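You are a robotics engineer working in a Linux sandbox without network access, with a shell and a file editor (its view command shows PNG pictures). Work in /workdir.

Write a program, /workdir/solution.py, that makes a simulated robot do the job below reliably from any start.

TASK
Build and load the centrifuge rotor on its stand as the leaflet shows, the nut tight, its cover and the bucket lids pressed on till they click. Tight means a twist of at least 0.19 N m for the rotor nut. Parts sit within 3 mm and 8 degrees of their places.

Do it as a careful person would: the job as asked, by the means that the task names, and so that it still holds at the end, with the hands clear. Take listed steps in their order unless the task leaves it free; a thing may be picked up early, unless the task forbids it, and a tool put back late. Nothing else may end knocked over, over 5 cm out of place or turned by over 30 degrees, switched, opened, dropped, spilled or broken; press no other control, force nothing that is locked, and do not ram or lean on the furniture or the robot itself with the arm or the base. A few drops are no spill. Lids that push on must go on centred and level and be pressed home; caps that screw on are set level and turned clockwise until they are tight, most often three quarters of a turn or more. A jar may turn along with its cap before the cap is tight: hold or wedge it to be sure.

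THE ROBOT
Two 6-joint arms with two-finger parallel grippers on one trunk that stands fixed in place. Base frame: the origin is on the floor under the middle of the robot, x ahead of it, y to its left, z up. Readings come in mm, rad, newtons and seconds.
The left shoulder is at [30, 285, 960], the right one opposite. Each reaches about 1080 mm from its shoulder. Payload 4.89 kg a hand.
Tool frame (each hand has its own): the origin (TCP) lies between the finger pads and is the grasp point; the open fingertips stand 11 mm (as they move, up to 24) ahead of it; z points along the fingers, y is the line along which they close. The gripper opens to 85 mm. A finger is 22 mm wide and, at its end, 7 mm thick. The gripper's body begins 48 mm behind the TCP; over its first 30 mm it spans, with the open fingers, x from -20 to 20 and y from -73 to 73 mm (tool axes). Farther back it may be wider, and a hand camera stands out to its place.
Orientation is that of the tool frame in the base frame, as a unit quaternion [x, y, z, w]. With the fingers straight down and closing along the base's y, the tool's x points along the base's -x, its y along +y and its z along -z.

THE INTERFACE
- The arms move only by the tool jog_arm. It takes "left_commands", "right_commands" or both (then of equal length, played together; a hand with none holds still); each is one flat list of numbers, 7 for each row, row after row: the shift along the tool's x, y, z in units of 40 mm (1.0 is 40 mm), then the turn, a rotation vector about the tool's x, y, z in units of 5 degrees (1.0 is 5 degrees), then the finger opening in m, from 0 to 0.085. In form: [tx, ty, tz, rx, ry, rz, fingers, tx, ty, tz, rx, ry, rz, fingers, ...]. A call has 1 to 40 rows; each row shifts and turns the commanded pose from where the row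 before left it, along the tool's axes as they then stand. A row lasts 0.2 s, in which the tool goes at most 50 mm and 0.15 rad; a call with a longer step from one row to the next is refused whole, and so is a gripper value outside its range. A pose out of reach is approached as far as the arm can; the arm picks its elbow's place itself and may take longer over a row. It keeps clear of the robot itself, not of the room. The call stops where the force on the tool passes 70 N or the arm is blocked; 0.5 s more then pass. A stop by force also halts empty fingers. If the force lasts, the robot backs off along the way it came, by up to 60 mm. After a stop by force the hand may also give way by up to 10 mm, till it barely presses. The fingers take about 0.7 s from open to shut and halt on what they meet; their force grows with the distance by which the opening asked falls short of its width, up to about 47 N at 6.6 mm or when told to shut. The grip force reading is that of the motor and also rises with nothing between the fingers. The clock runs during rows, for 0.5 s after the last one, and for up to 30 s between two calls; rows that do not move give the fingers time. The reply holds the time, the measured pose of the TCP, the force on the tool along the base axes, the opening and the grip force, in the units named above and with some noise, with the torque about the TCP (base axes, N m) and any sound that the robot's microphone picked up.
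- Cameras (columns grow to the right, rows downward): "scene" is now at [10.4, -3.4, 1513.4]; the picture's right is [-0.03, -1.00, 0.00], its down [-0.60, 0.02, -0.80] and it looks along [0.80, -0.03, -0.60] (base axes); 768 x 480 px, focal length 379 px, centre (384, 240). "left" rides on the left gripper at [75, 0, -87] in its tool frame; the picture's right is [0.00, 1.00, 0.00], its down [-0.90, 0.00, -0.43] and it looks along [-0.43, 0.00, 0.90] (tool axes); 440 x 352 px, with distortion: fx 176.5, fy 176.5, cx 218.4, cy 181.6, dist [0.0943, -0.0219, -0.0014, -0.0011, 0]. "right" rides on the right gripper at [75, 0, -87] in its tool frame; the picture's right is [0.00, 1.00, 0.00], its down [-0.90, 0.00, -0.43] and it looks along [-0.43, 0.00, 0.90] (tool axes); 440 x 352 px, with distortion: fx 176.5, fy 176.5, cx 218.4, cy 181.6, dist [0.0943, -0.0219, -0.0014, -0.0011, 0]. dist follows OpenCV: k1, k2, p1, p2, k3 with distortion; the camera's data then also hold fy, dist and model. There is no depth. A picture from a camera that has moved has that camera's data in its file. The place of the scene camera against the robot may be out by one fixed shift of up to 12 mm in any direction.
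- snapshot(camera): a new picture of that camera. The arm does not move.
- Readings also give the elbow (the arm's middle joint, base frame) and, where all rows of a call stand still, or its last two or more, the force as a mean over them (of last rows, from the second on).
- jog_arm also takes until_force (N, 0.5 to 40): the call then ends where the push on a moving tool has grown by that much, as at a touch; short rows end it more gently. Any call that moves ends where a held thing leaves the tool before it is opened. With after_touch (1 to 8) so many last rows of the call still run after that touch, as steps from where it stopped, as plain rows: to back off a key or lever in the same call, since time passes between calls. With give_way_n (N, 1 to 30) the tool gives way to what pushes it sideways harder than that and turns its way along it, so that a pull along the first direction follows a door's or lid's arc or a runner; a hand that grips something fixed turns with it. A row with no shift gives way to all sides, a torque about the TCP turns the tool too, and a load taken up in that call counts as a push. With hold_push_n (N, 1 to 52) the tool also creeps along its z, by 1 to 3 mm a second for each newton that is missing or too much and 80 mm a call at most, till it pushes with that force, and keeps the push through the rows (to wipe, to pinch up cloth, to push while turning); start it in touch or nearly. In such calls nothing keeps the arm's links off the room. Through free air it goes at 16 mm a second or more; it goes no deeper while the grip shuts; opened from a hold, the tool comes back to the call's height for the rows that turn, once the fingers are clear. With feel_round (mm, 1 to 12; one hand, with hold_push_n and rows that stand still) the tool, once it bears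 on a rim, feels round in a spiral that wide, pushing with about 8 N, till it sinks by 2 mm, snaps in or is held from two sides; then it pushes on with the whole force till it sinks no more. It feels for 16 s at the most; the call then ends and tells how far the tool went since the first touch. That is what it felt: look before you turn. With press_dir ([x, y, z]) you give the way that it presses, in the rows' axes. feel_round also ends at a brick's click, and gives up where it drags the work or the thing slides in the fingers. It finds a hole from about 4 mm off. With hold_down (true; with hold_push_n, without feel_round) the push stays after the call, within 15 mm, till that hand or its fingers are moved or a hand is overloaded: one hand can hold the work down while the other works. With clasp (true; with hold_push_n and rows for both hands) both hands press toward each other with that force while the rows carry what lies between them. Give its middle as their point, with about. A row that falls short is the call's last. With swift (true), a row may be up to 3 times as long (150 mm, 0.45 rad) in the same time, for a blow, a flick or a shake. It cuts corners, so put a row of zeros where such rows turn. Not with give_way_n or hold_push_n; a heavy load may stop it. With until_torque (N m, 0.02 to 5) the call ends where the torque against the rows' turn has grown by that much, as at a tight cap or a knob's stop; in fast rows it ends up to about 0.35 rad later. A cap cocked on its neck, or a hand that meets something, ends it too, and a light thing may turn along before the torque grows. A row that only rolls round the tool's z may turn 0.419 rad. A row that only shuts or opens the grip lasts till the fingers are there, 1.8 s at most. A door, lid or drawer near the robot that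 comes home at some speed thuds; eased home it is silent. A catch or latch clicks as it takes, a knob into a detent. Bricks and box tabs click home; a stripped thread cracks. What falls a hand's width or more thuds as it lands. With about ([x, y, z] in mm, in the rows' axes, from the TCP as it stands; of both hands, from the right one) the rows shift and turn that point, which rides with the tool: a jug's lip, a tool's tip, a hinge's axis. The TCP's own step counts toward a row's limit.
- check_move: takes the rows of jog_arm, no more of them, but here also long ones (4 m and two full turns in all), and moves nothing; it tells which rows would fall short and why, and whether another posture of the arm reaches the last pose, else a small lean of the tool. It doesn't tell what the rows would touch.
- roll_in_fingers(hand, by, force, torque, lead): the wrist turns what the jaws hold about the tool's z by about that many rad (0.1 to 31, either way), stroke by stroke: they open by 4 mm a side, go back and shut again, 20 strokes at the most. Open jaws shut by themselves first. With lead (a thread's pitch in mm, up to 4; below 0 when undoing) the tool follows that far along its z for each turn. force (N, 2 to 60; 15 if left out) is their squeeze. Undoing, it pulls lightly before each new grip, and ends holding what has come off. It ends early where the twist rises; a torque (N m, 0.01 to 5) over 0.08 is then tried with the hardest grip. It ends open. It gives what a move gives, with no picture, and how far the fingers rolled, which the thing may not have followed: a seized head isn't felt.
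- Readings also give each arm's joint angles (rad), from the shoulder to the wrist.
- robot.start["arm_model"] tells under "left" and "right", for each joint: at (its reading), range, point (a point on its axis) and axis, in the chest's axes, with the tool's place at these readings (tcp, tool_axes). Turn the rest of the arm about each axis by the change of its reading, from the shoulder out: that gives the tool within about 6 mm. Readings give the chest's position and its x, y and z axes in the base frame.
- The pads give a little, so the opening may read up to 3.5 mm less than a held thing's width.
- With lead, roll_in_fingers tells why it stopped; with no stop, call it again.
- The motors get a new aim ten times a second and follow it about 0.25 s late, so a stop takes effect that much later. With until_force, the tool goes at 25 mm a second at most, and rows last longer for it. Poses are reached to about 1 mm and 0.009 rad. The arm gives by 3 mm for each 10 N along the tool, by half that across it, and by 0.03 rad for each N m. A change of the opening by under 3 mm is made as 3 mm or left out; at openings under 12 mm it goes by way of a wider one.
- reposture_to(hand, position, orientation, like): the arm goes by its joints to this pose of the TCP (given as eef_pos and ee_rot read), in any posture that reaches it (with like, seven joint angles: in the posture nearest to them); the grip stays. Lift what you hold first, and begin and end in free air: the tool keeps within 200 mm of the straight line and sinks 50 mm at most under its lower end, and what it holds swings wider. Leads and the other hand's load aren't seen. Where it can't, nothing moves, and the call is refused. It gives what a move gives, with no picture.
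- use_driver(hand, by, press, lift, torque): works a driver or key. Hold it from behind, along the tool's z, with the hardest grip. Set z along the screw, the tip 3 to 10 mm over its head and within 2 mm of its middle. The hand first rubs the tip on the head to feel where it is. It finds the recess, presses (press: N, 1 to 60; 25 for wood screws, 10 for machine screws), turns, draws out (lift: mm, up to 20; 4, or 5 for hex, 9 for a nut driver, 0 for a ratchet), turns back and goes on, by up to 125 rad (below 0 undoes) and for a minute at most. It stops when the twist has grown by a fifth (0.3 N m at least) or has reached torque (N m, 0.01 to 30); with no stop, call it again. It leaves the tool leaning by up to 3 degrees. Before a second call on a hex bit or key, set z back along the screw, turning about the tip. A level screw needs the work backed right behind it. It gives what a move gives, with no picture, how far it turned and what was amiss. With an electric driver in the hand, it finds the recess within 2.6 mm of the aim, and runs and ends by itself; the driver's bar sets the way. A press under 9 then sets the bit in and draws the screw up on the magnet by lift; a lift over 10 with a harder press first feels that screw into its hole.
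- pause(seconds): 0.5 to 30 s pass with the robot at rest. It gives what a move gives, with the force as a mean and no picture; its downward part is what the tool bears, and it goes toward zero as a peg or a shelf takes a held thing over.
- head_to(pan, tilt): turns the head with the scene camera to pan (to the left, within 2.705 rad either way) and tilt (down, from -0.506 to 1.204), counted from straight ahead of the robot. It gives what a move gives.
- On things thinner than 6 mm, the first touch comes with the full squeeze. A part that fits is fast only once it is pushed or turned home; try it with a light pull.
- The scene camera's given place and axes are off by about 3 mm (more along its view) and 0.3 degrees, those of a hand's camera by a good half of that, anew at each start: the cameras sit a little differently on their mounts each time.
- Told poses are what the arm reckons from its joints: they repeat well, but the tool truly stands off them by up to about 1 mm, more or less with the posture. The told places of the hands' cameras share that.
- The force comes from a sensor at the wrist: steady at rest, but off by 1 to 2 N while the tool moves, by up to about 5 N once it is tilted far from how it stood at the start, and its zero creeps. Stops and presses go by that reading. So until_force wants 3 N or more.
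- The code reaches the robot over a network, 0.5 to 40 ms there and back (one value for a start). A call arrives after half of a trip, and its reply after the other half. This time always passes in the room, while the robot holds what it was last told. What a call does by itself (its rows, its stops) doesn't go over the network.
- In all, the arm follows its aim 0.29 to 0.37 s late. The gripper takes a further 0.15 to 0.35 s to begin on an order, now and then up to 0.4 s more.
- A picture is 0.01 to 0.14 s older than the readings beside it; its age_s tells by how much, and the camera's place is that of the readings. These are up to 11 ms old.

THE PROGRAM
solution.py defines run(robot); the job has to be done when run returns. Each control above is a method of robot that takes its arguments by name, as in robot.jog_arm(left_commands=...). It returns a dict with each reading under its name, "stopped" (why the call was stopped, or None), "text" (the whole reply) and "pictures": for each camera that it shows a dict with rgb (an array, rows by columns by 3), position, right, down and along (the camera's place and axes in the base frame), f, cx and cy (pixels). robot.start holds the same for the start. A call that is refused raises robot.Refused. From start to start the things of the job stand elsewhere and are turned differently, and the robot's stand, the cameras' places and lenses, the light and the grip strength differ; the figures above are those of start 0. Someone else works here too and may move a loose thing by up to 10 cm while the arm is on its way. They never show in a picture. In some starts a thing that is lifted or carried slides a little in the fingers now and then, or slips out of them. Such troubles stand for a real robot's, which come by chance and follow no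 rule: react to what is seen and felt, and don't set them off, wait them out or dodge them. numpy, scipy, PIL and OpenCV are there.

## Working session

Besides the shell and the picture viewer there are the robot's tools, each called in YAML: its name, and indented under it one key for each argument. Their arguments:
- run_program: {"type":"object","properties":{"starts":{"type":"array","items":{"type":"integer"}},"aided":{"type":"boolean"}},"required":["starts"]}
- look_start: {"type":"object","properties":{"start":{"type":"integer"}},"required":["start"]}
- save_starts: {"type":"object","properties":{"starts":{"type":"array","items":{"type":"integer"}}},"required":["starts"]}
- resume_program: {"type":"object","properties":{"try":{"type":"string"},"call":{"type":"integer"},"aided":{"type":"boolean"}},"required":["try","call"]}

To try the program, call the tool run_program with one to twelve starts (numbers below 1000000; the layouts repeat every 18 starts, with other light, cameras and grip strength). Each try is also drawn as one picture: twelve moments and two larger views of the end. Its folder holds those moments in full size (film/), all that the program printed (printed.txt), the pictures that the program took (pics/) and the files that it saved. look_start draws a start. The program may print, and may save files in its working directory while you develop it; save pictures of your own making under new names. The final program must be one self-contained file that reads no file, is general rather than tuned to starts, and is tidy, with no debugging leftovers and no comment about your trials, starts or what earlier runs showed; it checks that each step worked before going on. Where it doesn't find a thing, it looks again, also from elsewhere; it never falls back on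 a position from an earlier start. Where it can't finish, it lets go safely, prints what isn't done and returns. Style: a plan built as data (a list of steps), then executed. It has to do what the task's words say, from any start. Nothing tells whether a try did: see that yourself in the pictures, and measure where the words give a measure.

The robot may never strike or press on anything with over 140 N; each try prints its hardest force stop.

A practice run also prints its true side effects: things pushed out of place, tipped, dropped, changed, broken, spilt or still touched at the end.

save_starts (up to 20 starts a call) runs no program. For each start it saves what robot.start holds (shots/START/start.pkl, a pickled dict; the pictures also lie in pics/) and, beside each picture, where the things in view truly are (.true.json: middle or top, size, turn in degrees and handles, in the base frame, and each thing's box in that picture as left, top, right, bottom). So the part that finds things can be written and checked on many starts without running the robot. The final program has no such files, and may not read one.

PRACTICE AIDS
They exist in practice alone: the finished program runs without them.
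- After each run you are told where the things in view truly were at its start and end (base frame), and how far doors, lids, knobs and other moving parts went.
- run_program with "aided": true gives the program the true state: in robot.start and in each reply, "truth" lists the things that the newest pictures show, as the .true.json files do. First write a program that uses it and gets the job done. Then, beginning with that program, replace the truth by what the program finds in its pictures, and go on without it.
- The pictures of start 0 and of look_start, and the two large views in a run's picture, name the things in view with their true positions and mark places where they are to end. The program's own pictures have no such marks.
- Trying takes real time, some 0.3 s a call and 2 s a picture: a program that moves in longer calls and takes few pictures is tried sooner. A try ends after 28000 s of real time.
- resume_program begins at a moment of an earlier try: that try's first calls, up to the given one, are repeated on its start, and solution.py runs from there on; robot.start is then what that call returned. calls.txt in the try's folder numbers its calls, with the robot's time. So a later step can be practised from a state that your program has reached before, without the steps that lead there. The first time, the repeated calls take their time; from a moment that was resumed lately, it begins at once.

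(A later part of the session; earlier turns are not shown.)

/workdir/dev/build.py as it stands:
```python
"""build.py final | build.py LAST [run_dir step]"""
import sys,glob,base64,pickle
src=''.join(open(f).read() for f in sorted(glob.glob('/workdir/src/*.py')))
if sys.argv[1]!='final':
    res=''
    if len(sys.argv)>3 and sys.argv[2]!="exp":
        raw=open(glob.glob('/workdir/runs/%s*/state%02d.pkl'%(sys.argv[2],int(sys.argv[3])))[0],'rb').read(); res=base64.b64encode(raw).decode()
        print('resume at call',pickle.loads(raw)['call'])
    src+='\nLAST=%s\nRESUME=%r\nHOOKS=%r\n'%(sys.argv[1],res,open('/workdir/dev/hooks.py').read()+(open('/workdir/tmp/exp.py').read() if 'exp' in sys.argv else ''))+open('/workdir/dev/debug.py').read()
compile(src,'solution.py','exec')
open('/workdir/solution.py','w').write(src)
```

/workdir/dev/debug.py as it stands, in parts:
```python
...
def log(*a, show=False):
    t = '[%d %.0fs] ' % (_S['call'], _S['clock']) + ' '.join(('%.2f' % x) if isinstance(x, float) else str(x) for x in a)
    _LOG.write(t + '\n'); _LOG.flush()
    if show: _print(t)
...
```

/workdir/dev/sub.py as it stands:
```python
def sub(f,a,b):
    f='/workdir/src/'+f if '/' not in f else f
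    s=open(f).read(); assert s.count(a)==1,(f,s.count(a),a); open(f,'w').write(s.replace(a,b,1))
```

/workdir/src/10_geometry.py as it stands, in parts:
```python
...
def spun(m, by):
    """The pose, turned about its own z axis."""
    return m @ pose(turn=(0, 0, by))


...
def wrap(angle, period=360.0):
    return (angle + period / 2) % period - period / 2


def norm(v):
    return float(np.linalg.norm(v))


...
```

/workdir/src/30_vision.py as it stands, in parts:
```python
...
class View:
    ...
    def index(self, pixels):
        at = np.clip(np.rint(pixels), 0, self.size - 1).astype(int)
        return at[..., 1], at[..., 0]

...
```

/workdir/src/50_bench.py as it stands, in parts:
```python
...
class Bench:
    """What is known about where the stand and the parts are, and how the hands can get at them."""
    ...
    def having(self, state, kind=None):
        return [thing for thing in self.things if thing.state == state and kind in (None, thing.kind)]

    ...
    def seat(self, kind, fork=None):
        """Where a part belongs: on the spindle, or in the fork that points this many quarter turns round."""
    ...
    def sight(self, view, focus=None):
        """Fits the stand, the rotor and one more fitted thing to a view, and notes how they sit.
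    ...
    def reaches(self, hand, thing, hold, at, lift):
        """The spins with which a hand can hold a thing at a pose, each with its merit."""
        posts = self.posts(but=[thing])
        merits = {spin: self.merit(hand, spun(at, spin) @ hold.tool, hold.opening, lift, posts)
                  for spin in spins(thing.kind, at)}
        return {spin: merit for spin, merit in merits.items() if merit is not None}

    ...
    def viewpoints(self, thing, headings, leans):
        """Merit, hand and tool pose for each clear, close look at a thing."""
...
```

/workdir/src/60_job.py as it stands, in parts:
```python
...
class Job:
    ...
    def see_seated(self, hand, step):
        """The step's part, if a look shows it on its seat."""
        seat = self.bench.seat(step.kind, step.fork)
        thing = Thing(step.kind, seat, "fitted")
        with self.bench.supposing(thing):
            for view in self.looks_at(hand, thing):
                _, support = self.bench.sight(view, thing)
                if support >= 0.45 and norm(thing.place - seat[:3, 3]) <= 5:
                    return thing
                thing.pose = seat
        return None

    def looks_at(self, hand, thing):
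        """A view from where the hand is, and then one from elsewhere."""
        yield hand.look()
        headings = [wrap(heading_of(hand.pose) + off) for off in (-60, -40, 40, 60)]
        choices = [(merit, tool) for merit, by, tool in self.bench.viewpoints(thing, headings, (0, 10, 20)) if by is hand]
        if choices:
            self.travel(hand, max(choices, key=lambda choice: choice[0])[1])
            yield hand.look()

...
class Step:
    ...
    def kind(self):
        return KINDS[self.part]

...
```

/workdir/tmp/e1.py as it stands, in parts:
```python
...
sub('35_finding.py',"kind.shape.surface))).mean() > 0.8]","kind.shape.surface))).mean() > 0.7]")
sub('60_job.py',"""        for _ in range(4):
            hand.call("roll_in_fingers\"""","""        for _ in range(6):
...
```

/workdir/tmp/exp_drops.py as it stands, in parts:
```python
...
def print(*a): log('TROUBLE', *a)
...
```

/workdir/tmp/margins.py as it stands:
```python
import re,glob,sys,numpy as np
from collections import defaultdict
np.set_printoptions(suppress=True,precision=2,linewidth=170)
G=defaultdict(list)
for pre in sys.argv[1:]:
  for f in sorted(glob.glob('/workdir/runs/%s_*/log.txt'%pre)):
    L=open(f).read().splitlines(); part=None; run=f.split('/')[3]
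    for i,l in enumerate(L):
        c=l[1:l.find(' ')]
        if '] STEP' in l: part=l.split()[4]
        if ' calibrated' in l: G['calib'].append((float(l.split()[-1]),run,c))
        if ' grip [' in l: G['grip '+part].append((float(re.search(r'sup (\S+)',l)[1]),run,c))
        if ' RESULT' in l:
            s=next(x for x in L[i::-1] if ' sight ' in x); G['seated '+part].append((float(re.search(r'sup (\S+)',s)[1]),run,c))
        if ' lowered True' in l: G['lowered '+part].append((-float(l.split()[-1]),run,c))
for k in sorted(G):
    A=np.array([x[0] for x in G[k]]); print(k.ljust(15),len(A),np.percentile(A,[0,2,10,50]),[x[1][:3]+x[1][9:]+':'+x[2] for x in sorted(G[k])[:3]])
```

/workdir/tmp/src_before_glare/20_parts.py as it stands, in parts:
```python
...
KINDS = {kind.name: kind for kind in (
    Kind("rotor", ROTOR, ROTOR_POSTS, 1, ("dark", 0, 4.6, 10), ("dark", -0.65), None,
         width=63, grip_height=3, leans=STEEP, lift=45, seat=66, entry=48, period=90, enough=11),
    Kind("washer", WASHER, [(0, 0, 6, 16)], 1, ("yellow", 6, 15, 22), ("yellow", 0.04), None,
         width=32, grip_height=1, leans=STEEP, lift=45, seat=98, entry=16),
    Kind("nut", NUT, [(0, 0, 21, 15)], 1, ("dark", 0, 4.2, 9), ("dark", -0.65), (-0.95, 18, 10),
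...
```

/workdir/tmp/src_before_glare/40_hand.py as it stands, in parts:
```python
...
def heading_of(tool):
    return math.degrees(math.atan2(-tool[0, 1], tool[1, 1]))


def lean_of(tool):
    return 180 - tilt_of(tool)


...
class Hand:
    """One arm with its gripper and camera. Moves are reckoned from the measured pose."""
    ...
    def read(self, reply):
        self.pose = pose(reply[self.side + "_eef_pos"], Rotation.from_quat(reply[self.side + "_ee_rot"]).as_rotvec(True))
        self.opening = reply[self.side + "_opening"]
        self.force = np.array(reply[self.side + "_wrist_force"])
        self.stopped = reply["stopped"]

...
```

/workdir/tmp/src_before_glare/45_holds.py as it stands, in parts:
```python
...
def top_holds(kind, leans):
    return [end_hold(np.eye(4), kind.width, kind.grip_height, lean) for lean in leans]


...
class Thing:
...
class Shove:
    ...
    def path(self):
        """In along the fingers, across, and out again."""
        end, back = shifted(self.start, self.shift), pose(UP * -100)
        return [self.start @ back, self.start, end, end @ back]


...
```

run_program:
  starts: [58,51,54,49]
  aided: true

```text
start 58: the program ran to its end; ended at 1227 s after 526 calls; force stops 0; side effects: none; picture: runs/047_start58/film.png
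truly, at the start (base frame, mm): centrifuge rotor middle [717.0, 297.0, 916.0], turned -92.0 degrees; clamp washer middle [745.0, 175.0, 903.0], turned -118.0 degrees; rotor bucket middle [865.0, -116.0, 939.0], turned -62.0 degrees; tube sleeve middle [780.0, -128.0, 923.0], turned -84.0 degrees; crude oil tube middle [941.0, 349.0, 956.0], turned -116.0 degrees; rotor bucket middle [883.0, -205.0, 939.0], turned -88.0 degrees; tube sleeve middle [773.0, -228.0, 923.0], turned -57.0 degrees; crude oil tube middle [917.0, 299.0, 956.0], turned -116.0 degrees; rotor bucket middle [884.0, -290.0, 939.0], turned -90.0 degrees; tube sleeve middle [771.0, -299.0, 923.0], turned -103.0 degrees; crude oil tube middle [893.0, 248.0, 956.0], turned -116.0 degrees; rotor bucket middle [892.0, -425.0, 939.0], turned -93.0 degrees; tube sleeve middle [796.0, -374.0, 923.0], turned -111.0 degrees; crude oil tube middle [869.0, 198.0, 956.0], turned -116.0 degrees; rotor nut middle [638.0, 45.0, 910.0], turned -111.0 degrees; nut cover middle [703.0, 51.0, 906.0], turned -77.0 degrees
truly, at the end (base frame, mm): centrifuge rotor middle [820.0, 50.0, 982.0], turned -91.0 degrees; clamp washer middle [820.0, 50.0, 1001.0], turned -120.0 degrees; rotor bucket middle [886.0, 50.0, 961.0], turned -1.0 degrees; crude oil tube middle [752.0, 51.0, 979.0], turned -147.0 degrees; rotor bucket middle [821.0, 117.0, 961.0], turned -91.0 degrees; crude oil tube middle [817.0, -16.0, 979.0], turned -166.0 degrees; rotor bucket middle [818.0, -16.0, 961.0], turned -91.0 degrees; tube sleeve middle [818.0, -16.0, 985.0], turned -82.0 degrees; rotor bucket middle [753.0, 51.0, 961.0], turned -1.0 degrees; tube sleeve middle [753.0, 51.0, 985.0], turned -80.0 degrees; rotor nut middle [820.0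, 50.0, 1015.0], turned -110.0 degrees; nut cover middle [820.0, 50.0, 1025.0], turned -98.0 degrees; bucket lid middle [886.0, 50.0, 1014.0], turned -81.0 degrees; bucket lid middle [821.0, 117.0, 1014.0], turned -109.0 degrees; bucket lid middle [818.0, -16.0, 1014.0], turned -63.0 degrees; bucket lid middle [753.0, 51.0, 1014.0], turned -81.0 degrees
[526 1227s] END

start 51: the program ran to its end; ended at 1204 s after 535 calls; force stops 0; side effects: none; picture: runs/047_start51/film.png
truly, at the start (base frame, mm): centrifuge rotor middle [705.0, 310.0, 916.0], turned -91.0 degrees; clamp washer middle [613.0, 159.0, 903.0], turned -102.0 degrees; rotor bucket middle [894.0, -114.0, 939.0], turned -67.0 degrees; tube sleeve middle [800.0, -87.0, 923.0], turned -68.0 degrees; crude oil tube middle [856.0, 458.0, 956.0], turned -85.0 degrees; rotor bucket middle [841.0, -206.0, 939.0], turned -104.0 degrees; tube sleeve middle [720.0, -212.0, 923.0], turned -94.0 degrees; crude oil tube middle [860.0, 402.0, 956.0], turned -85.0 degrees; rotor bucket middle [878.0, -293.0, 939.0], turned -117.0 degrees; tube sleeve middle [760.0, -279.0, 923.0], turned -93.0 degrees; crude oil tube middle [864.0, 346.0, 956.0], turned -85.0 degrees; rotor bucket middle [958.0, -385.0, 939.0], turned -87.0 degrees; tube sleeve middle [758.0, -411.0, 923.0], turned -57.0 degrees; crude oil tube middle [869.0, 291.0, 956.0], turned -85.0 degrees; rotor nut middle [670.0, 56.0, 910.0], turned -82.0 degrees; nut cover middle [597.0, -13.0, 906.0], turned -100.0 degrees
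truly, at the end (base frame, mm): centrifuge rotor middle [820.0, 50.0, 982.0], turned -89.0 degrees; clamp washer middle [820.0, 50.0, 1001.0], turned -96.0 degrees; rotor bucket middle [886.0, 50.0, 961.0], turned 1.0 degrees; rotor bucket middle [820.0, -16.0, 961.0], turned -89.0 degrees; tube sleeve middle [753.0, 49.0, 985.0], turned -83.0 degrees; crude oil tube middle [753.0, 49.0, 979.0], turned -114.0 degrees; rotor bucket middle [819.0, 117.0, 961.0], turned -89.0 degrees; rotor bucket middle [754.0, 49.0, 961.0], turned 1.0 degrees; rotor nut middle [820.0, 50.0, 1015.0], turned -81.0 degrees; nut cover middle [820.0, 50.0, 1025.0], turned -80.0 degrees; bucket lid middle [886.0, 50.0, 1014.0], turned -67.0 degrees; bucket lid middle [820.0, -16.0, 1014.0], turned -106.0 degrees; bucket lid middle [819.0, 117.0, 1014.0], turned -105.0 degrees; bucket lid middle [754.0, 49.0, 1014.0], turned -53.0 degrees
[244 636s] TROUBLE sleeve for fork 1: the sleeve is not where it was
[535 1204s] END

start 54: the program ran to its end; ended at 1396 s after 599 calls; force stops 0; side effects: none; picture: runs/047_start54/film.png
truly, at the start (base frame, mm): centrifuge rotor middle [693.0, 324.0, 916.0], turned -81.0 degrees; clamp washer middle [697.0, 80.0, 903.0], turned -97.0 degrees; rotor bucket middle [967.0, -128.0, 939.0], turned -112.0 degrees; tube sleeve middle [868.0, -181.0, 923.0], turned -119.0 degrees; crude oil tube middle [854.0, 449.0, 956.0], turned -67.0 degrees; rotor bucket middle [977.0, -231.0, 939.0], turned -100.0 degrees; tube sleeve middle [789.0, -131.0, 923.0], turned -98.0 degrees; crude oil tube middle [876.0, 397.0, 956.0], turned -67.0 degrees; rotor bucket middle [931.0, -310.0, 939.0], turned -95.0 degrees; tube sleeve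 middle [823.0, -263.0, 923.0], turned -91.0 degrees; crude oil tube middle [898.0, 346.0, 956.0], turned -67.0 degrees; rotor bucket middle [847.0, -429.0, 939.0], turned -113.0 degrees; tube sleeve middle [746.0, -260.0, 923.0], turned -100.0 degrees; crude oil tube middle [920.0, 295.0, 956.0], turned -67.0 degrees; rotor nut middle [736.0, 168.0, 910.0], turned -83.0 degrees; nut cover middle [717.0, -48.0, 906.0], turned -66.0 degrees
truly, at the end (base frame, mm): centrifuge rotor middle [820.0, 50.0, 982.0], turned -89.0 degrees; clamp washer middle [820.0, 50.0, 1001.0], turned -97.0 degrees; rotor bucket middle [819.0, 116.0, 961.0], turned -89.0 degrees; tube sleeve middle [818.0, 116.0, 985.0], turned -89.0 degrees; crude oil tube middle [753.0, 50.0, 979.0], turned -96.0 degrees; rotor bucket middle [820.0, -16.0, 961.0], turned -90.0 degrees; crude oil tube middle [819.0, -15.0, 979.0], turned -77.0 degrees; rotor bucket middle [886.0, 51.0, 961.0], turned 1.0 degrees; tube sleeve middle [754.0, 50.0, 985.0], turned -70.0 degrees; crude oil tube middle [817.0, 116.0, 979.0], turned -66.0 degrees; rotor bucket middle [754.0, 50.0, 961.0], turned 1.0 degrees; tube sleeve middle [820.0, -16.0, 985.0], turned -77.0 degrees; rotor nut middle [820.0, 50.0, 1015.0], turned -82.0 degrees; nut cover middle [820.0, 50.0, 1025.0], turned -107.0 degrees; bucket lid middle [886.0, 51.0, 1014.0], turned -84.0 degrees; bucket lid middle [754.0, 50.0, 1014.0], turned -97.0 degrees
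[99 358s] TROUBLE cover: the cover is not where it was
[235 695s] TROUBLE bucket for fork 3: the fingers missed the bucket
[262 751s] TROUBLE bucket for fork 2: the bucket is not where it was
[599 1396s] END

start 49: the program ran to its end; ended at 1288 s after 541 calls; force stops 0; side effects: none; picture: runs/047_start49/film.png
truly, at the start (base frame, mm): centrifuge rotor middle [693.0, 269.0, 916.0], turned -103.0 degrees; clamp washer middle [690.0, 41.0, 903.0], turned -94.0 degrees; rotor bucket middle [878.0, -121.0, 939.0], turned -46.0 degrees; tube sleeve middle [752.0, -125.0, 923.0], turned -114.0 degrees; crude oil tube middle [873.0, 395.0, 956.0], turned -68.0 degrees; rotor bucket middle [844.0, -205.0, 939.0], turned -104.0 degrees; tube sleeve middle [740.0, -229.0, 923.0], turned -100.0 degrees; crude oil tube middle [894.0, 343.0, 956.0], turned -68.0 degrees; rotor bucket middle [840.0, -275.0, 939.0], turned -89.0 degrees; tube sleeve middle [738.0, -315.0, 923.0], turned -104.0 degrees; crude oil tube middle [916.0, 291.0, 956.0], turned -68.0 degrees; rotor bucket middle [872.0, -399.0, 939.0], turned -101.0 degrees; tube sleeve middle [762.0, -425.0, 923.0], turned -74.0 degrees; crude oil tube middle [937.0, 240.0, 956.0], turned -68.0 degrees; rotor nut middle [727.0, -56.0, 910.0], turned -121.0 degrees; nut cover middle [659.0, -43.0, 906.0], turned -95.0 degrees
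truly, at the end (base frame, mm): centrifuge rotor middle [820.0, 50.0, 982.0], turned -90.0 degrees; clamp washer middle [820.0, 50.0, 1001.0], turned -103.0 degrees; rotor bucket middle [886.0, 49.0, 961.0], turned 0.0 degrees; crude oil tube middle [753.0, 50.0, 979.0], turned -93.0 degrees; rotor bucket middle [754.0, 50.0, 961.0], turned 0.0 degrees; tube sleeve middle [820.0, -15.0, 985.0], turned -90.0 degrees; rotor bucket middle [819.0, 117.0, 961.0], turned -90.0 degrees; crude oil tube middle [820.0, -15.0, 979.0], turned -88.0 degrees; rotor bucket middle [820.0, -16.0, 961.0], turned -89.0 degrees; tube sleeve middle [753.0, 50.0, 985.0], turned -47.0 degrees; rotor nut middle [820.0, 50.0, 1015.0], turned -51.0 degrees; nut cover middle [820.0, 50.0, 1025.0], turned -125.0 degrees; bucket lid middle [819.0, 116.0, 1014.0], turned -79.0 degrees; bucket lid middle [886.0, 49.0, 1014.0], turned -67.0 degrees; bucket lid middle [820.0, -16.0, 1014.0], turned -107.0 degrees; bucket lid middle [753.0, 50.0, 1014.0], turned -106.0 degrees
[163 498s] TROUBLE bucket for fork 1: it has slipped out of the fingers
[192 576s] TROUBLE bucket for fork 3: the bucket is not where it was
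[541 1288s] END
```

```bash
cd /workdir; python3 - <<'E'
import glob,re
from collections import defaultdict
G=defaultdict(list)
for f in sorted(glob.glob('runs/047_*/log.txt')):
    for l in open(f):
        if ' SIDE ' in l:
            w=l.split(); i=w.index('SIDE')
            G[(w[i+2],w[i+1])].append('none' if w[i+4]=='none' else '%s/%s'%(w[i+4],w[i+5][:3]))
for k in sorted(G): print(k, ' '.join(sorted(G[k])))
E
python3 tmp/margins.py 047 | grep seated
```

```text
('bucket', 'absent') 0.00/0.0 0.00/0.0 0.04/0.0 0.05/0.7 0.08/0.9 0.09/1.1 0.10/1.1 0.12/1.0 0.13/1.1 0.14/0.4 0.14/1.2 0.15/2.4 0.15/3.3 0.18/2.2 0.18/2.6 0.26/2.8
('bucket', 'present') 0.59/0.8 0.62/0.3 0.74/1.4 0.79/0.4 0.81/0.8 0.86/2.0 0.92/0.8 0.92/0.9 0.95/1.3 0.97/0.6 0.98/1.7 1.00/2.8 none none none none
('cover', 'absent') 0.00/0.1 0.00/0.1 0.06/0.1 0.16/1.2
('cover', 'present') 1.00/0.2 1.00/0.3 1.00/0.3 1.00/0.6
('lid', 'absent') 0.10/0.6 0.13/1.4 0.14/3.1 0.15/4.7 0.16/1.1 0.18/2.3 0.21/1.5 0.22/0.8 0.23/2.8 0.24/2.0 0.25/4.5 0.26/2.5 0.28/3.3 0.29/3.1 0.29/3.2 0.31/3.3
('lid', 'present') 0.75/0.6 0.75/0.6 0.75/1.2 0.79/0.6 0.80/0.6 0.82/0.9 0.84/0.2 0.86/0.9 0.87/1.6 0.87/1.8 0.88/0.6 0.89/2.1 0.92/1.0 none none none
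('nut', 'absent') 0.16/1.4 0.20/0.7 0.22/2.5 0.37/0.7
('nut', 'present') 0.67/0.4 0.73/0.3 0.76/0.6 0.77/0.5
('rotor', 'present') 0.78/0.0 0.80/0.0 0.81/0.0 0.85/0.0
('sleeve', 'absent') 0.09/3.8 0.14/2.3 0.14/2.3 0.14/2.9 0.14/3.0 0.15/2.2 0.16/3.3 0.17/3.2 none none none none none none none none
('sleeve', 'present') 0.92/1.1 0.95/1.4 0.96/1.1 0.98/0.9 1.00/0.2 1.00/0.5 1.00/0.6 1.00/0.8 1.00/0.8 1.00/0.9 1.00/0.9 1.00/1.7 none none none none
('tube', 'absent') 0.00/0.0 0.00/0.0 0.00/0.0 0.00/0.0 0.00/0.0 0.00/0.0 0.00/0.0 0.00/0.0 0.00/0.0 0.00/0.0 0.00/0.0 0.00/0.0 0.00/0.0 0.03/0.1 none none
('tube', 'present') 0.91/0.6 0.94/0.9 0.97/1.7 1.00/0.2 1.00/0.4 1.00/0.5 1.00/0.7 1.00/0.9 1.00/0.9 1.00/1.3 1.00/1.4 1.00/1.5 1.00/1.5 1.00/1.6 1.00/2.4 1.00/2.8
('washer', 'absent') 0.00/0.0 0.00/0.0 0.00/0.0 0.41/0.9
('washer', 'present') 0.86/1.1 0.98/0.8 1.00/0.3 1.00/0.3
seated bucket   16 [0.   0.   0.02 0.15] ['04749:154', '04754:202', '04751:151']
seated cover    4 [0.05 0.05 0.06 0.09] ['04751:128', '04754:175', '04749:129']
seated lid      16 [0.1  0.11 0.14 0.26] ['04754:535', '04754:567', '04751:505']
seated nut      4 [0.   0.   0.   0.03] ['04749:98', '04751:97', '04754:96']
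seated rotor    4 [0. 0. 0. 0.] ['04749:48', '04751:50', '04754:47']
seated sleeve   16 [0.   0.01 0.06 0.15] ['04751:314', '04749:326', '04751:267']
seated tube     16 [0. 0. 0. 0.] ['04749:351', '04749:375', '04749:398']
seated washer   4 [0.16 0.16 0.17 0.21] ['04749:70', '04751:72', '04754:71']
```

```bash
cd /workdir; python3 - <<'E'
import sys; sys.path.insert(0,'dev')
from sub import sub
sub('60_job.py','''            for view in self.looks_at(hand, thing):
                _, support = self.bench.sight(view, thing)
                if support >= 0.45 and norm(thing.place - seat[:3, 3]) <= 5:''','''            for enough, view in zip((0.45, 0.52), self.looks_at(hand, thing)):
                _, support = self.bench.sight(view, thing)
                if support >= enough and norm(thing.place - seat[:3, 3]) <= 5:''')
E
cat dev/lab.py | head -60; grep -n "SIDE.*none" runs/047_start49/log.txt
```

```text
import glob,pickle,sys
exec(''.join(open(f).read() for f in sorted(glob.glob('/workdir/src/*.py'))),globals())
np.set_printoptions(suppress=True,precision=2,linewidth=170)
def tile(ims,cols,out):
    h=max(i.shape[0] for i in ims);w=max(i.shape[1] for i in ims)
    ims=[cv2.copyMakeBorder(i,0,h-i.shape[0],0,w-i.shape[1],0) for i in ims]
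    while len(ims)%cols: ims.append(ims[0]*0)
    cv2.imwrite(out,np.vstack([np.hstack(ims[i:i+cols]) for i in range(0,len(ims),cols)])[:,:,::-1])
def loadv(f):
    r=pickle.load(open(f,'rb')); v=View(list(r['pictures'].values())[0]); v.r=r
    if 'p' in r:
        v.tool=pose(r['p']); v.tool[:3,:3]=r['R']; v.opening=r['opening']
        if 'gripper' in globals(): v.free=1-v.mask(gripper(round(v.opening)),v.tool,3)
    return v
def show(v,items,size=440,half=None,centre=None,label='',flip=True,gain=190):
    pts=[edge_points(v,s,a) for s,a in items]
    allp=np.vstack([p[1] for p in pts]) if pts else np.zeros((0,2))
    if centre is None: centre=(allp.min(0)+allp.max(0))/2 if len(allp) else v.centre
    if half is None: half=np.ptp(allp,axis=0).max()/2+8 if len(allp) else 200
    sc=size/2/half*(-1 if flip else 1)
    M=np.array([[sc,0,size/2-centre[0]*sc],[0,sc,size/2-centre[1]*sc]])
    src=v.rgb*gain; src=src+(1-v.free[...,None])*np.array([30,0,30])
    im=cv2.warpAffine(src.clip(0,255).astype(np.uint8),M,(size,size),flags=cv2.INTER_CUBIC)
    for P,px,n,t in pts:
        if not len(px): continue
        o,s=find_edges(v,px,n,t,1.5)
        for q,oo,ss in zip(px,o,s):
            cv2.circle(im,tuple(np.rint((M[:,:2]@q+M[:,2])*4).astype(int)),4,(0,255,0) if abs(oo)<.9 and ss>.015 else (255,0,0),-1,shift=2)
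    cv2.putText(im,label,(4,14),0,0.45,(255,255,0),1)
    return im
def dimfit(make,d0,views,place,spread,spans=(2,1.5,1.5,1.5),start=None,dspread=2.0,verbose=True):
    """coordinate-free dims fit: make(dims)->Shape; place(x)->[(view,cam,at)]"""
    d=np.array(d0,float); x=np.zeros(len(spread)) if start is None else np.array(start,float); spread=np.array(spread,float)
    for span in spans:
        S=make(d); Sd=[make(d+0.1*e) for e in np.eye(len(d))]
        rows=[];ms=[];ws=[]
        L=place(x); Lx=[place(x+0.01*e) for e in np.eye(len(x))]
        for i,(v,cam,at) in enumerate(L):
            v.pose=cam; P,px,n,t=edge_points(v,S,at,1.0)
            if not len(P): continue
            o,s=find_edges(v,px,n,t,span)
            J=[((v.pixels(apply(inverse(l[i][1])@l[i][2],P))-px)*n).sum(-1)/.01 for l in Lx]
            for S2 in Sd:
                P2,px2,n2,t2=edge_points(v,S2,at,0.5)
                dd=np.linalg.norm(P[:,None]-P2[None],axis=-1); k=dd.argmin(1)
                J.append(np.where(dd.min(1)<1.5,((px2[k]-px)*(n+n2[k])/2).sum(-1),0).clip(-.4,.4)/.1)
            rows.append(np.stack(J,-1));ms.append(-o);ws.append(np.clip((s-.008)/.04,0,1))
        J=np.vstack(rows);m=np.concatenate(ms);w0=np.concatenate(ws); ch=np.zeros(J.shape[1])
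        pr=np.r_[spread,np.full(len(d),dspread)]
        for _ in range(6):
            w=w0/(1+((m+J@ch)/.6)**2)**2/.25
            ch=-np.linalg.solve(J.T@(J*w[:,None])+np.diag(pr**-2),J.T@(w*m)+np.r_[x,d-d0]/pr**2)
        x=x+ch[:len(x)];d=d+ch[len(x):]; r=m+J@ch; g=(abs(r)<.9)&(w0>.2)
    if verbose: print('dims',d,'x',x,'sup %.2f rms %.2f'%(g.mean(),np.sqrt((r[g]**2).mean())))
    return d,x
def fingercal(views,rot=(0,0,0)):
    keep=[v.free for v in views]
    for v in views: v.free=np.zeros_like(v.free); v.free[200:252]=1
    f=fit_edges(lambda x:[(v,v.told@pose(x,rot),FINGERTIPS,v.tool) for v in views],[3,3,3],(6,4,3,2,1.5))
    for v,k in zip(views,keep): v.free=k
221:[151 472s]  SIDE present bucket 0 none
369:[239 679s]  SIDE absent sleeve 0 none
398:[258 713s]  SIDE present sleeve 0 none
400:[259 713s]  SIDE absent sleeve 1 none
688:[446 1083s]  SIDE present lid 0 none
```

```bash
cd /workdir; cat > tmp/t_side.py <<'E'
exec(open('/workdir/dev/lab.py').read())
import pickle,glob
def load(f):
    st=pickle.load(open(f,'rb')); hands=[]
    for d in st['hands']:
        h=Hand.__new__(Hand); vars(h).update(d); h.load=None; h.mirror=np.array([1,1 if h.side=='left' else -1,1]); hands.append(h)
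    B=Bench(st['stand'],hands); B.rack=st['bench']['rack']; B.things=[Thing(**{**t,'kind':KINDS[t['kind']]}) for t in st['things']]
    return B
for offs,leans in (((-60,-40,40,60),(0,10,20)),((-60,-40,40,60),(0,15,30,40)),((-50,-25,25,50),(0,15,30,40))):
  print(offs,leans)
  for run in ('047_start49','047_start58'):
    out=[]
    for k in range(1,21):
        B=load('/workdir/runs/%s/state%02d.pkl'%(run,k)); thing=B.having('fitted')[-1]
        row=''
        for hand in B.hands:
            # the hand as it would have set the part down
            moves=B.reaches(hand,thing,top_holds(thing.kind,thing.kind.leans)[-2 if len(thing.kind.leans)>1 else 0],thing.pose,0)
            if not moves: row+=' -'; continue
            h0=heading_of(spun(thing.pose,max(moves,key=moves.get))@top_holds(thing.kind,thing.kind.leans)[0].tool)
            ch=[(m,t) for m,by,t in B.viewpoints(thing,[wrap(h0+o) for o in offs],leans) if by is hand]
            row+=' none' if not ch else ' %d/%d'%(heading_of(max(ch,key=lambda c:c[0])[1])-h0,lean_of(max(ch,key=lambda c:c[0])[1]))
        out.append('%s:%s'%(k,row))
    print(' ',' | '.join(out))
E
python3 tmp/t_side.py
```

```text
(-60, -40, 40, 60) (0, 10, 20)
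  1: -40/10 39/19 | 2: 40/10 40/19 | 3: 40/19 - | 4: 39/19 40/19 | 5: - - | 6: - - | 7: - - | 8: - - | 9: -40/19 none | 10: -40/10 39/19 | 11: -39/19 -40/19 | 12: 40/0 40/10 | 13: -40/19 none | 14: -40/10 none | 15: 40/19 -39/19 | 16: 40/0 -40/10 | 17: none none | 18: 40/10 none | 19: 40/19 -40/19 | 20: 40/0 40/10
  1: -40/10 39/19 | 2: 40/10 39/19 | 3: 39/19 - | 4: 39/19 40/20 | 5: - - | 6: - - | 7: - - | 8: - - | 9: -40/19 none | 10: -40/10 40/19 | 11: -39/19 -40/19 | 12: 40/0 40/10 | 13: -39/19 none | 14: -40/10 none | 15: 40/19 -39/19 | 16: 40/0 40/10 | 17: none none | 18: 39/10 none | 19: 39/19 -40/19 | 20: 39/0 40/10
(-60, -40, 40, 60) (0, 15, 30, 40)
  1: -40/14 39/14 | 2: 40/14 40/30 | 3: 40/14 - | 4: 39/14 40/30 | 5: - - | 6: - - | 7: - - | 8: - - | 9: -40/30 39/30 | 10: -40/14 39/30 | 11: -39/14 -40/14 | 12: 40/0 40/14 | 13: -40/30 39/30 | 14: -40/14 -40/30 | 15: 40/14 -39/14 | 16: 40/0 -40/14 | 17: -39/30 39/30 | 18: 40/14 -39/30 | 19: 40/14 -40/14 | 20: 40/0 40/14
  1: -40/14 39/14 | 2: 40/14 39/30 | 3: 39/14 - | 4: 39/14 40/30 | 5: - - | 6: - - | 7: - - | 8: - - | 9: -40/30 40/30 | 10: -40/14 40/30 | 11: -39/14 -40/14 | 12: 40/0 40/15 | 13: -39/30 -40/40 | 14: -40/14 -40/30 | 15: 40/14 -39/14 | 16: 40/0 40/14 | 17: -40/30 -40/40 | 18: 39/14 -40/30 | 19: 39/14 -40/14 | 20: 39/0 40/14
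(-50, -25, 25, 50) (0, 15, 30, 40)
  1: -25/14 24/14 | 2: 25/14 25/30 | 3: 25/14 - | 4: 24/14 24/30 | 5: - - | 6: - - | 7: - - | 8: - - | 9: -25/30 24/30 | 10: -24/14 24/30 | 11: -24/14 -25/14 | 12: 25/0 25/14 | 13: -24/30 24/30 | 14: -24/14 -25/30 | 15: 25/14 -24/14 | 16: 25/0 -25/14 | 17: -24/30 24/30 | 18: 25/14 -24/30 | 19: 25/14 -25/14 | 20: 25/0 25/14
  1: -25/14 24/14 | 2: 25/14 24/30 | 3: 24/14 - | 4: 24/14 25/30 | 5: - - | 6: - - | 7: - - | 8: - - | 9: -24/30 25/30 | 10: -25/14 25/30 | 11: -24/14 -25/14 | 12: 25/0 25/15 | 13: -24/30 -25/30 | 14: -24/14 -25/30 | 15: 25/14 -24/14 | 16: 25/0 24/14 | 17: -25/30 24/30 | 18: 24/14 -25/30 | 19: 24/14 -25/14 | 20: 24/0 24/14
```

```bash
cd /workdir; python3 - <<'E'
import sys; sys.path.insert(0,'dev')
from sub import sub
sub('60_job.py','self.bench.viewpoints(thing, headings, (0, 10, 20)) if by is hand]','self.bench.viewpoints(thing, headings, (0, 15, 30, 40)) if by is hand]')
E
cp tmp/exp.py tmp/exp_side.py; cat > tmp/exp.py <<'E'
_see, _sight, _B = Job.see_seated, Bench.sight, dict(blind=0, done=set())
def _sight2(self, view, focus=None):
    shift, sup = _sight(self, view, focus)
    if _B['blind'] > 0:
        _B['blind'] -= 1; return shift, 0.0
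    if _B.get('in'): log(' SIDE present', focus.kind.name, 0, float(sup), 0.0)
    return shift, sup
def _see2(job, hand, step):
    both = step not in _B['done'] and step.fork in (None, 0)
    _B['done'].add(step); _B['blind'] = 2 if both else 1; _B['in'] = True
    try: return _see(job, hand, step)
    finally: _B['blind'] = 0; _B['in'] = False
Job.see_seated, Bench.sight = _see2, _sight2
E
python3 dev/build.py 20 exp; awk 'length>135' src/*.py
```

```text
(no output)
```

run_program:
  starts: [50,57,52]
  aided: true

```text
start 50: the program ran to its end; ended at 1540 s after 609 calls; force stops 0; side effects: none; picture: runs/048_start50/film.png
truly, at the start (base frame, mm): centrifuge rotor middle [672.0, 288.0, 916.0], turned -88.0 degrees; clamp washer middle [596.0, 62.0, 903.0], turned -90.0 degrees; rotor bucket middle [873.0, -114.0, 939.0], turned -57.0 degrees; tube sleeve middle [684.0, -73.0, 923.0], turned -84.0 degrees; crude oil tube middle [855.0, 395.0, 956.0], turned -69.0 degrees; rotor bucket middle [973.0, -183.0, 939.0], turned -126.0 degrees; tube sleeve middle [763.0, -88.0, 923.0], turned -100.0 degrees; crude oil tube middle [875.0, 343.0, 956.0], turned -69.0 degrees; rotor bucket middle [932.0, -267.0, 939.0], turned -80.0 degrees; tube sleeve middle [770.0, -305.0, 923.0], turned -90.0 degrees; crude oil tube middle [895.0, 290.0, 956.0], turned -69.0 degrees; rotor bucket middle [843.0, -262.0, 939.0], turned -111.0 degrees; tube sleeve middle [869.0, -403.0, 923.0], turned -111.0 degrees; crude oil tube middle [914.0, 238.0, 956.0], turned -69.0 degrees; rotor nut middle [731.0, 163.0, 910.0], turned -83.0 degrees; nut cover middle [648.0, -16.0, 906.0], turned -61.0 degrees
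truly, at the end (base frame, mm): centrifuge rotor middle [820.0, 50.0, 982.0], turned -92.0 degrees; clamp washer middle [820.0, 50.0, 1001.0], turned -99.0 degrees; rotor bucket middle [887.0, 49.0, 961.0], turned -2.0 degrees; crude oil tube middle [754.0, 53.0, 979.0], turned -101.0 degrees; rotor bucket middle [822.0, 116.0, 961.0], turned -91.0 degrees; crude oil tube middle [817.0, -18.0, 979.0], turned -70.0 degrees; rotor bucket middle [755.0, 53.0, 961.0], turned -2.0 degrees; tube sleeve middle [818.0, -17.0, 985.0], turned -69.0 degrees; rotor bucket middle [818.0, -16.0, 961.0], turned -92.0 degrees; tube sleeve middle [755.0, 53.0, 985.0], turned -79.0 degrees; rotor nut middle [820.0, 50.0, 1015.0], turned -72.0 degrees; nut cover middle [820.0, 50.0, 1025.0], turned -51.0 degrees; bucket lid middle [822.0, 116.0, 1014.0], turned -85.0 degrees; bucket lid middle [887.0, 49.0, 1014.0], turned -54.0 degrees; bucket lid middle [818.0, -17.0, 1014.0], turned -103.0 degrees; bucket lid middle [755.0, 53.0, 1014.0], turned -45.0 degrees
[47 114s] TROUBLE rotor: it is not seen on its seat
[80 179s] TROUBLE washer: it is not seen on its seat
[113 402s] TROUBLE nut: it is not seen on its seat
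[154 495s] TROUBLE cover: it is not seen on its seat
[199 610s] TROUBLE bucket for fork 0: it is not seen on its seat
[289 804s] TROUBLE sleeve for fork 0: it is not seen on its seat
[377 1003s] TROUBLE tube for fork 0: it is not seen on its seat
[504 1299s] TROUBLE lid for fork 0: it is not seen on its seat
[609 1540s] END

start 57: the program ran to its end; ended at 1523 s after 602 calls; force stops 0; side effects: none; picture: runs/048_start57/film.png
truly, at the start (base frame, mm): centrifuge rotor middle [710.0, 344.0, 916.0], turned -73.0 degrees; clamp washer middle [686.0, 159.0, 903.0], turned -124.0 degrees; rotor bucket middle [858.0, -100.0, 939.0], turned -106.0 degrees; tube sleeve middle [760.0, -139.0, 923.0], turned -99.0 degrees; crude oil tube middle [864.0, 390.0, 956.0], turned -64.0 degrees; rotor bucket middle [962.0, -198.0, 939.0], turned -69.0 degrees; tube sleeve middle [773.0, -226.0, 923.0], turned -94.0 degrees; crude oil tube middle [888.0, 339.0, 956.0], turned -64.0 degrees; rotor bucket middle [858.0, -215.0, 939.0], turned -107.0 degrees; tube sleeve middle [841.0, -300.0, 923.0], turned -63.0 degrees; crude oil tube middle [913.0, 289.0, 956.0], turned -64.0 degrees; rotor bucket middle [951.0, -410.0, 939.0], turned -122.0 degrees; tube sleeve middle [721.0, -417.0, 923.0], turned -101.0 degrees; crude oil tube middle [937.0, 238.0, 957.0], turned -64.0 degrees; rotor nut middle [647.0, 67.0, 910.0], turned -72.0 degrees; nut cover middle [661.0, -24.0, 906.0], turned -83.0 degrees
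truly, at the end (base frame, mm): centrifuge rotor middle [820.0, 50.0, 982.0], turned -90.0 degrees; clamp washer middle [820.0, 50.0, 1001.0], turned -135.0 degrees; rotor bucket middle [886.0, 50.0, 961.0], turned 179.0 degrees; crude oil tube middle [755.0, 52.0, 979.0], turned -95.0 degrees; rotor bucket middle [755.0, 51.0, 961.0], turned 0.0 degrees; tube sleeve middle [819.0, -16.0, 985.0], turned -85.0 degrees; rotor bucket middle [821.0, 116.0, 961.0], turned -90.0 degrees; crude oil tube middle [818.0, -16.0, 979.0], turned -85.0 degrees; rotor bucket middle [819.0, -16.0, 961.0], turned -90.0 degrees; tube sleeve middle [755.0, 51.0, 985.0], turned -72.0 degrees; rotor nut middle [820.0, 50.0, 1015.0], turned -71.0 degrees; nut cover middle [820.0, 50.0, 1025.0], turned -63.0 degrees; bucket lid middle [886.0, 50.0, 1014.0], turned -91.0 degrees; bucket lid middle [821.0, 116.0, 1014.0], turned -77.0 degrees; bucket lid middle [819.0, -16.0, 1014.0], turned -56.0 degrees; bucket lid middle [755.0, 51.0, 1014.0], turned -66.0 degrees
[43 110s] TROUBLE rotor: it is not seen on its seat
[74 170s] TROUBLE washer: it is not seen on its seat
[107 398s] TROUBLE nut: it is not seen on its seat
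[148 491s] TROUBLE cover: it is not seen on its seat
[195 618s] TROUBLE bucket for fork 0: it is not seen on its seat
[285 806s] TROUBLE sleeve for fork 0: it is not seen on its seat
[377 996s] TROUBLE tube for fork 0: it is not seen on its seat
[498 1280s] TROUBLE lid for fork 0: it is not seen on its seat
[602 1523s] END

start 52: the program ran to its end; ended at 1612 s after 631 calls; force stops 0; side effects: none; picture: runs/048_start52/film.png
truly, at the start (base frame, mm): centrifuge rotor middle [740.0, 271.0, 916.0], turned -83.0 degrees; clamp washer middle [654.0, 72.0, 903.0], turned -85.0 degrees; rotor bucket middle [860.0, -139.0, 939.0], turned -120.0 degrees; tube sleeve middle [781.0, -83.0, 923.0], turned -85.0 degrees; crude oil tube middle [886.0, 365.0, 956.0], turned -79.0 degrees; rotor bucket middle [951.0, -201.0, 939.0], turned -82.0 degrees; tube sleeve middle [757.0, -203.0, 923.0], turned -74.0 degrees; crude oil tube middle [897.0, 310.0, 956.0], turned -79.0 degrees; rotor bucket middle [883.0, -291.0, 939.0], turned -81.0 degrees; tube sleeve middle [747.0, -272.0, 923.0], turned -114.0 degrees; crude oil tube middle [907.0, 255.0, 956.0], turned -79.0 degrees; rotor bucket middle [978.0, -315.0, 939.0], turned -125.0 degrees; tube sleeve middle [767.0, -366.0, 923.0], turned -107.0 degrees; crude oil tube middle [918.0, 200.0, 956.0], turned -79.0 degrees; rotor nut middle [684.0, -1.0, 910.0], turned -111.0 degrees; nut cover middle [610.0, -64.0, 906.0], turned -94.0 degrees
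truly, at the end (base frame, mm): centrifuge rotor middle [820.0, 50.0, 982.0], turned -90.0 degrees; clamp washer middle [820.0, 50.0, 1001.0], turned -86.0 degrees; rotor bucket middle [886.0, 50.0, 961.0], turned 180.0 degrees; crude oil tube middle [753.0, 49.0, 979.0], turned -109.0 degrees; rotor bucket middle [754.0, 49.0, 961.0], turned -180.0 degrees; rotor bucket middle [819.0, -16.0, 961.0], turned -90.0 degrees; tube sleeve middle [819.0, -16.0, 985.0], turned -95.0 degrees; crude oil tube middle [818.0, -15.0, 979.0], turned -99.0 degrees; rotor bucket middle [819.0, 117.0, 961.0], turned -90.0 degrees; tube sleeve middle [754.0, 49.0, 985.0], turned -64.0 degrees; rotor nut middle [820.0, 50.0, 1015.0], turned -100.0 degrees; nut cover middle [820.0, 50.0, 1025.0], turned -84.0 degrees; bucket lid middle [886.0, 50.0, 1014.0], turned -52.0 degrees; bucket lid middle [819.0, 117.0, 1014.0], turned -97.0 degrees; bucket lid middle [819.0, -16.0, 1014.0], turned -40.0 degrees; bucket lid middle [754.0, 49.0, 1014.0], turned -61.0 degrees
[44 109s] TROUBLE rotor: it is not seen on its seat
[74 169s] TROUBLE washer: it is not seen on its seat
[107 396s] TROUBLE nut: it is not seen on its seat
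[146 484s] TROUBLE cover: it is not seen on its seat
[187 588s] TROUBLE bucket for fork 0: it is not seen on its seat
[230 690s] TROUBLE bucket for fork 3: it has slipped out of the fingers
[334 960s] TROUBLE sleeve for fork 0: it is not seen on its seat
[426 1154s] TROUBLE tube for fork 0: it is not seen on its seat
[525 1366s] TROUBLE lid for fork 0: it is not seen on its seat
[631 1612s] END
```

```bash
cd /workdir; python3 - <<'E'
import glob,re
from collections import defaultdict
G=defaultdict(list)
for f in sorted(glob.glob('runs/048_*/log.txt')):
    for l in open(f):
        if ' SIDE ' in l:
            w=l.split(); i=w.index('SIDE')
            G[(w[i+2],w[i+1])].append(w[i+4])
for k in sorted(G): print(k, ' '.join(sorted(G[k])))
E
grep -h "RESULT" runs/048_start50/log.txt | cut -c1-170 | tail -20; grep -h "roll_in" runs/048_start50/log.txt | cut -c1-420; grep -hc "pop" runs/048_*/log.txt
```

```text
('bucket', 'present') 0.12 0.58 0.72 0.81 0.86 0.88 0.89 0.89 0.89 0.91 0.91 0.91 0.95 0.96 0.96 0.96
('cover', 'present') 0.94 1.00 1.00 1.00 1.00 1.00
('lid', 'present') 0.71 0.71 0.72 0.78 0.79 0.79 0.79 0.79 0.80 0.81 0.81 0.81 0.86 0.88 0.90
('nut', 'present') 0.60 0.61 0.69 0.77 0.78 0.82
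('rotor', 'present') 0.74 0.75 0.78 0.79 0.81 0.82
('sleeve', 'present') 0.79 0.82 0.93 0.94 0.95 0.99 0.99 1.00 1.00 1.00 1.00 1.00 1.00 1.00 1.00
('tube', 'present') 0.86 0.91 0.93 0.98 1.00 1.00 1.00 1.00 1.00 1.00 1.00 1.00 1.00 1.00 1.00
('washer', 'present') 0.94 0.96 1.00 1.00 1.00 1.00
[59 142s]  RESULT rotor None [([820.0, 50.0], [966.0, 998.0], -90.0, 0)]
[92 204s]  RESULT washer None [([821.0, 50.0], [998.0, 1004.0], -97.0, 0)]
[126 442s]  RESULT nut None [([820.0, 50.0], [1004.0, 1025.0], -72.0, 0)]
[174 539s]  RESULT cover None [([820.0, 50.0], [1018.0, 1031.0], -51.0, 0)]
[211 634s]  RESULT bucket 0 [([886.0, 49.0], [921.0, 999.0], -1.0, 1)]
[229 674s]  RESULT bucket 1 [([821.0, 115.0], [921.0, 1000.0], -90.0, 2)]
[250 722s]  RESULT bucket 3 [([818.0, -16.0], [921.0, 1000.0], -91.0, 1)]
[270 765s]  RESULT bucket 2 [([754.0, 51.0], [922.0, 1000.0], 0.0, 0)]
[301 829s]  RESULT sleeve 0 [([885.0, 48.0], [962.0, 1009.0], -97.0, 0)]
[320 875s]  RESULT sleeve 1 [([822.0, 116.0], [962.0, 1009.0], -65.0, 0)]
[339 918s]  RESULT sleeve 3 [([819.0, -16.0], [962.0, 1009.0], -71.0, 0)]
[357 954s]  RESULT sleeve 2 [([755.0, 52.0], [962.0, 1009.0], -80.0, 0)]
[389 1027s]  RESULT tube 0 [([888.0, 47.0], [927.0, 1032.0], -56.0, 0)]
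[434 1151s]  RESULT tube 1 [([822.0, 116.0], [926.0, 1032.0], -71.0, 1)]
[453 1191s]  RESULT tube 3 [([818.0, -17.0], [927.0, 1032.0], -70.0, 0)]
[473 1233s]  RESULT tube 2 [([754.0, 53.0], [927.0, 1032.0], -101.0, 0)]
[526 1347s]  RESULT lid 0 []
[553 1406s]  RESULT lid 1 []
[580 1472s]  RESULT lid 3 []
[607 1531s]  RESULT lid 2 []
[106 296s]     roll_in_fingers l 0 {'hand': 'left', 'by': 31, 'force': 20, 'torque': 0.3, 'lead': 1.25} [ 818.7   50.3 1034.6] F [ 0.7 -0.6  0.2] T [0.1  0.09 0.  ] o 44.70 | fingers rolled: 18.326 strokes: 7
[107 360s]     roll_in_fingers l 0 {'hand': 'left', 'by': 31, 'force': 20, 'torque': 0.3, 'lead': 1.25} [ 819.8   50.5 1031.7] F [ 0.  -0.7  0.3] T [ 0.11 -0.01 -0.01] o 44.30 | fingers rolled: 15.708 strokes: 6
[108 394s]     roll_in_fingers l 0 {'hand': 'left', 'by': 31, 'force': 20, 'torque': 0.3, 'lead': 1.25} [ 820.    50.4 1031.2] F [ 0.  -1.1 -0.2] T [ 0.2   0.   -0.01] o 42.40 | fingers rolled: 3.159 strokes: 4 stopped: the twist at the wrist rose to the torque asked for
[121 434s]     roll_in_fingers l 0 {'hand': 'left', 'by': 31, 'force': 20, 'torque': 0.3, 'lead': 1.25} [ 820.3   49.9 1030.6] F [ 0.1 -0.6  0.3] T [ 0.1   0.   -0.02] o 45.10 | fingers rolled: 0.471 strokes: 2 stopped: the twist at the wrist rose to the torque asked for
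0
0
0
```

```bash
cd /workdir; grep -n -B6 -A3 "SIDE present bucket 0 0.12" runs/048_*/log.txt | cut -c1-230; python3 dev/build.py final; python3 -m pyflakes solution.py 2>&1 | head; grep -n -i "truth\|debug\|pickle\|open(\|start [0-9]\|trial\|earlier run\|TODO" solution.py; grep -n "print(" solution.py; wc solution.py; cp solution.py old/final_049.py; rm -rf old/src10; cp -r src old/src10
```

```text
runs/048_start52/log.txt-353-[232 694s]     jog_arm r 9 {} [ 818.9  -16.8 1045.3] F [ 0.7  0.5 -0.2] T [-0.07  0.11 -0.01] o 61.10 | 
runs/048_start52/log.txt-354-[233 694s]   look right
runs/048_start52/log.txt-355-[233 694s]  sight [ 0.06  0.28 -0.65] sup 0.16 rotor [-0.8] ('bucket', array([ -0.47, -65.57,  22.04]), 'true-est [65.51 63.43 -0.01] dyaw 89.9 tilt 1')
runs/048_start52/log.txt-356-[234 698s]     jog_arm r 13 {} [ 826.2   -6.2 1053.6] F [1.2 1.  0.7] T [-0.18  0.19  0.01] o 61.10 | 
runs/048_start52/log.txt-357-[235 698s]   look right
runs/048_start52/log.txt-358-[235 698s]  sight [-0.36  1.09 -0.15] sup 0.12 rotor [-1.0] ('bucket', array([ -2.18, -64.85,  22.01]), 'true-est [67.64 61.9  -0.47] dyaw 89.9 tilt 1')
runs/048_start52/log.txt:359:[235 698s]  SIDE present bucket 0 0.12 0.00
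runs/048_start52/log.txt-360-[236 701s]     jog_arm r 11 {} [ 800.8  -39.6 1119.4] F [1.  0.9 0.9] T [-0.18  0.16  0.01] o 85.30 | 
runs/048_start52/log.txt-361-[237 701s]   look right
runs/048_start52/log.txt-362-[237 701s]  seen [('lid', [696.0, -114.9], 0, 0.88, 7.0, ''), ('sleeve', [781.1, -83.1], 0, 0.89, 5.7, '[-0.14  0.1   0.41] dyaw 0.0 tilt 0'), ('tube', [918.9, 199.7], 0, 0.96, 2.9, '[-0.94  0.34 -0.08
python3.13: No module named pyflakes
1253:            found = [sighting for sighting in found if self.in_the_open(kind.middle(sighting.pose))]
1281:    def in_the_open(self, place):
1890:                print(f"{step}: {trouble}")
1964:        print(f"Stopped: {trouble}.")
1968:        print("Not done: " + ", ".join(map(str, left)) if left else "The rotor is built and loaded.")
 1968 11415 93339 solution.py
```

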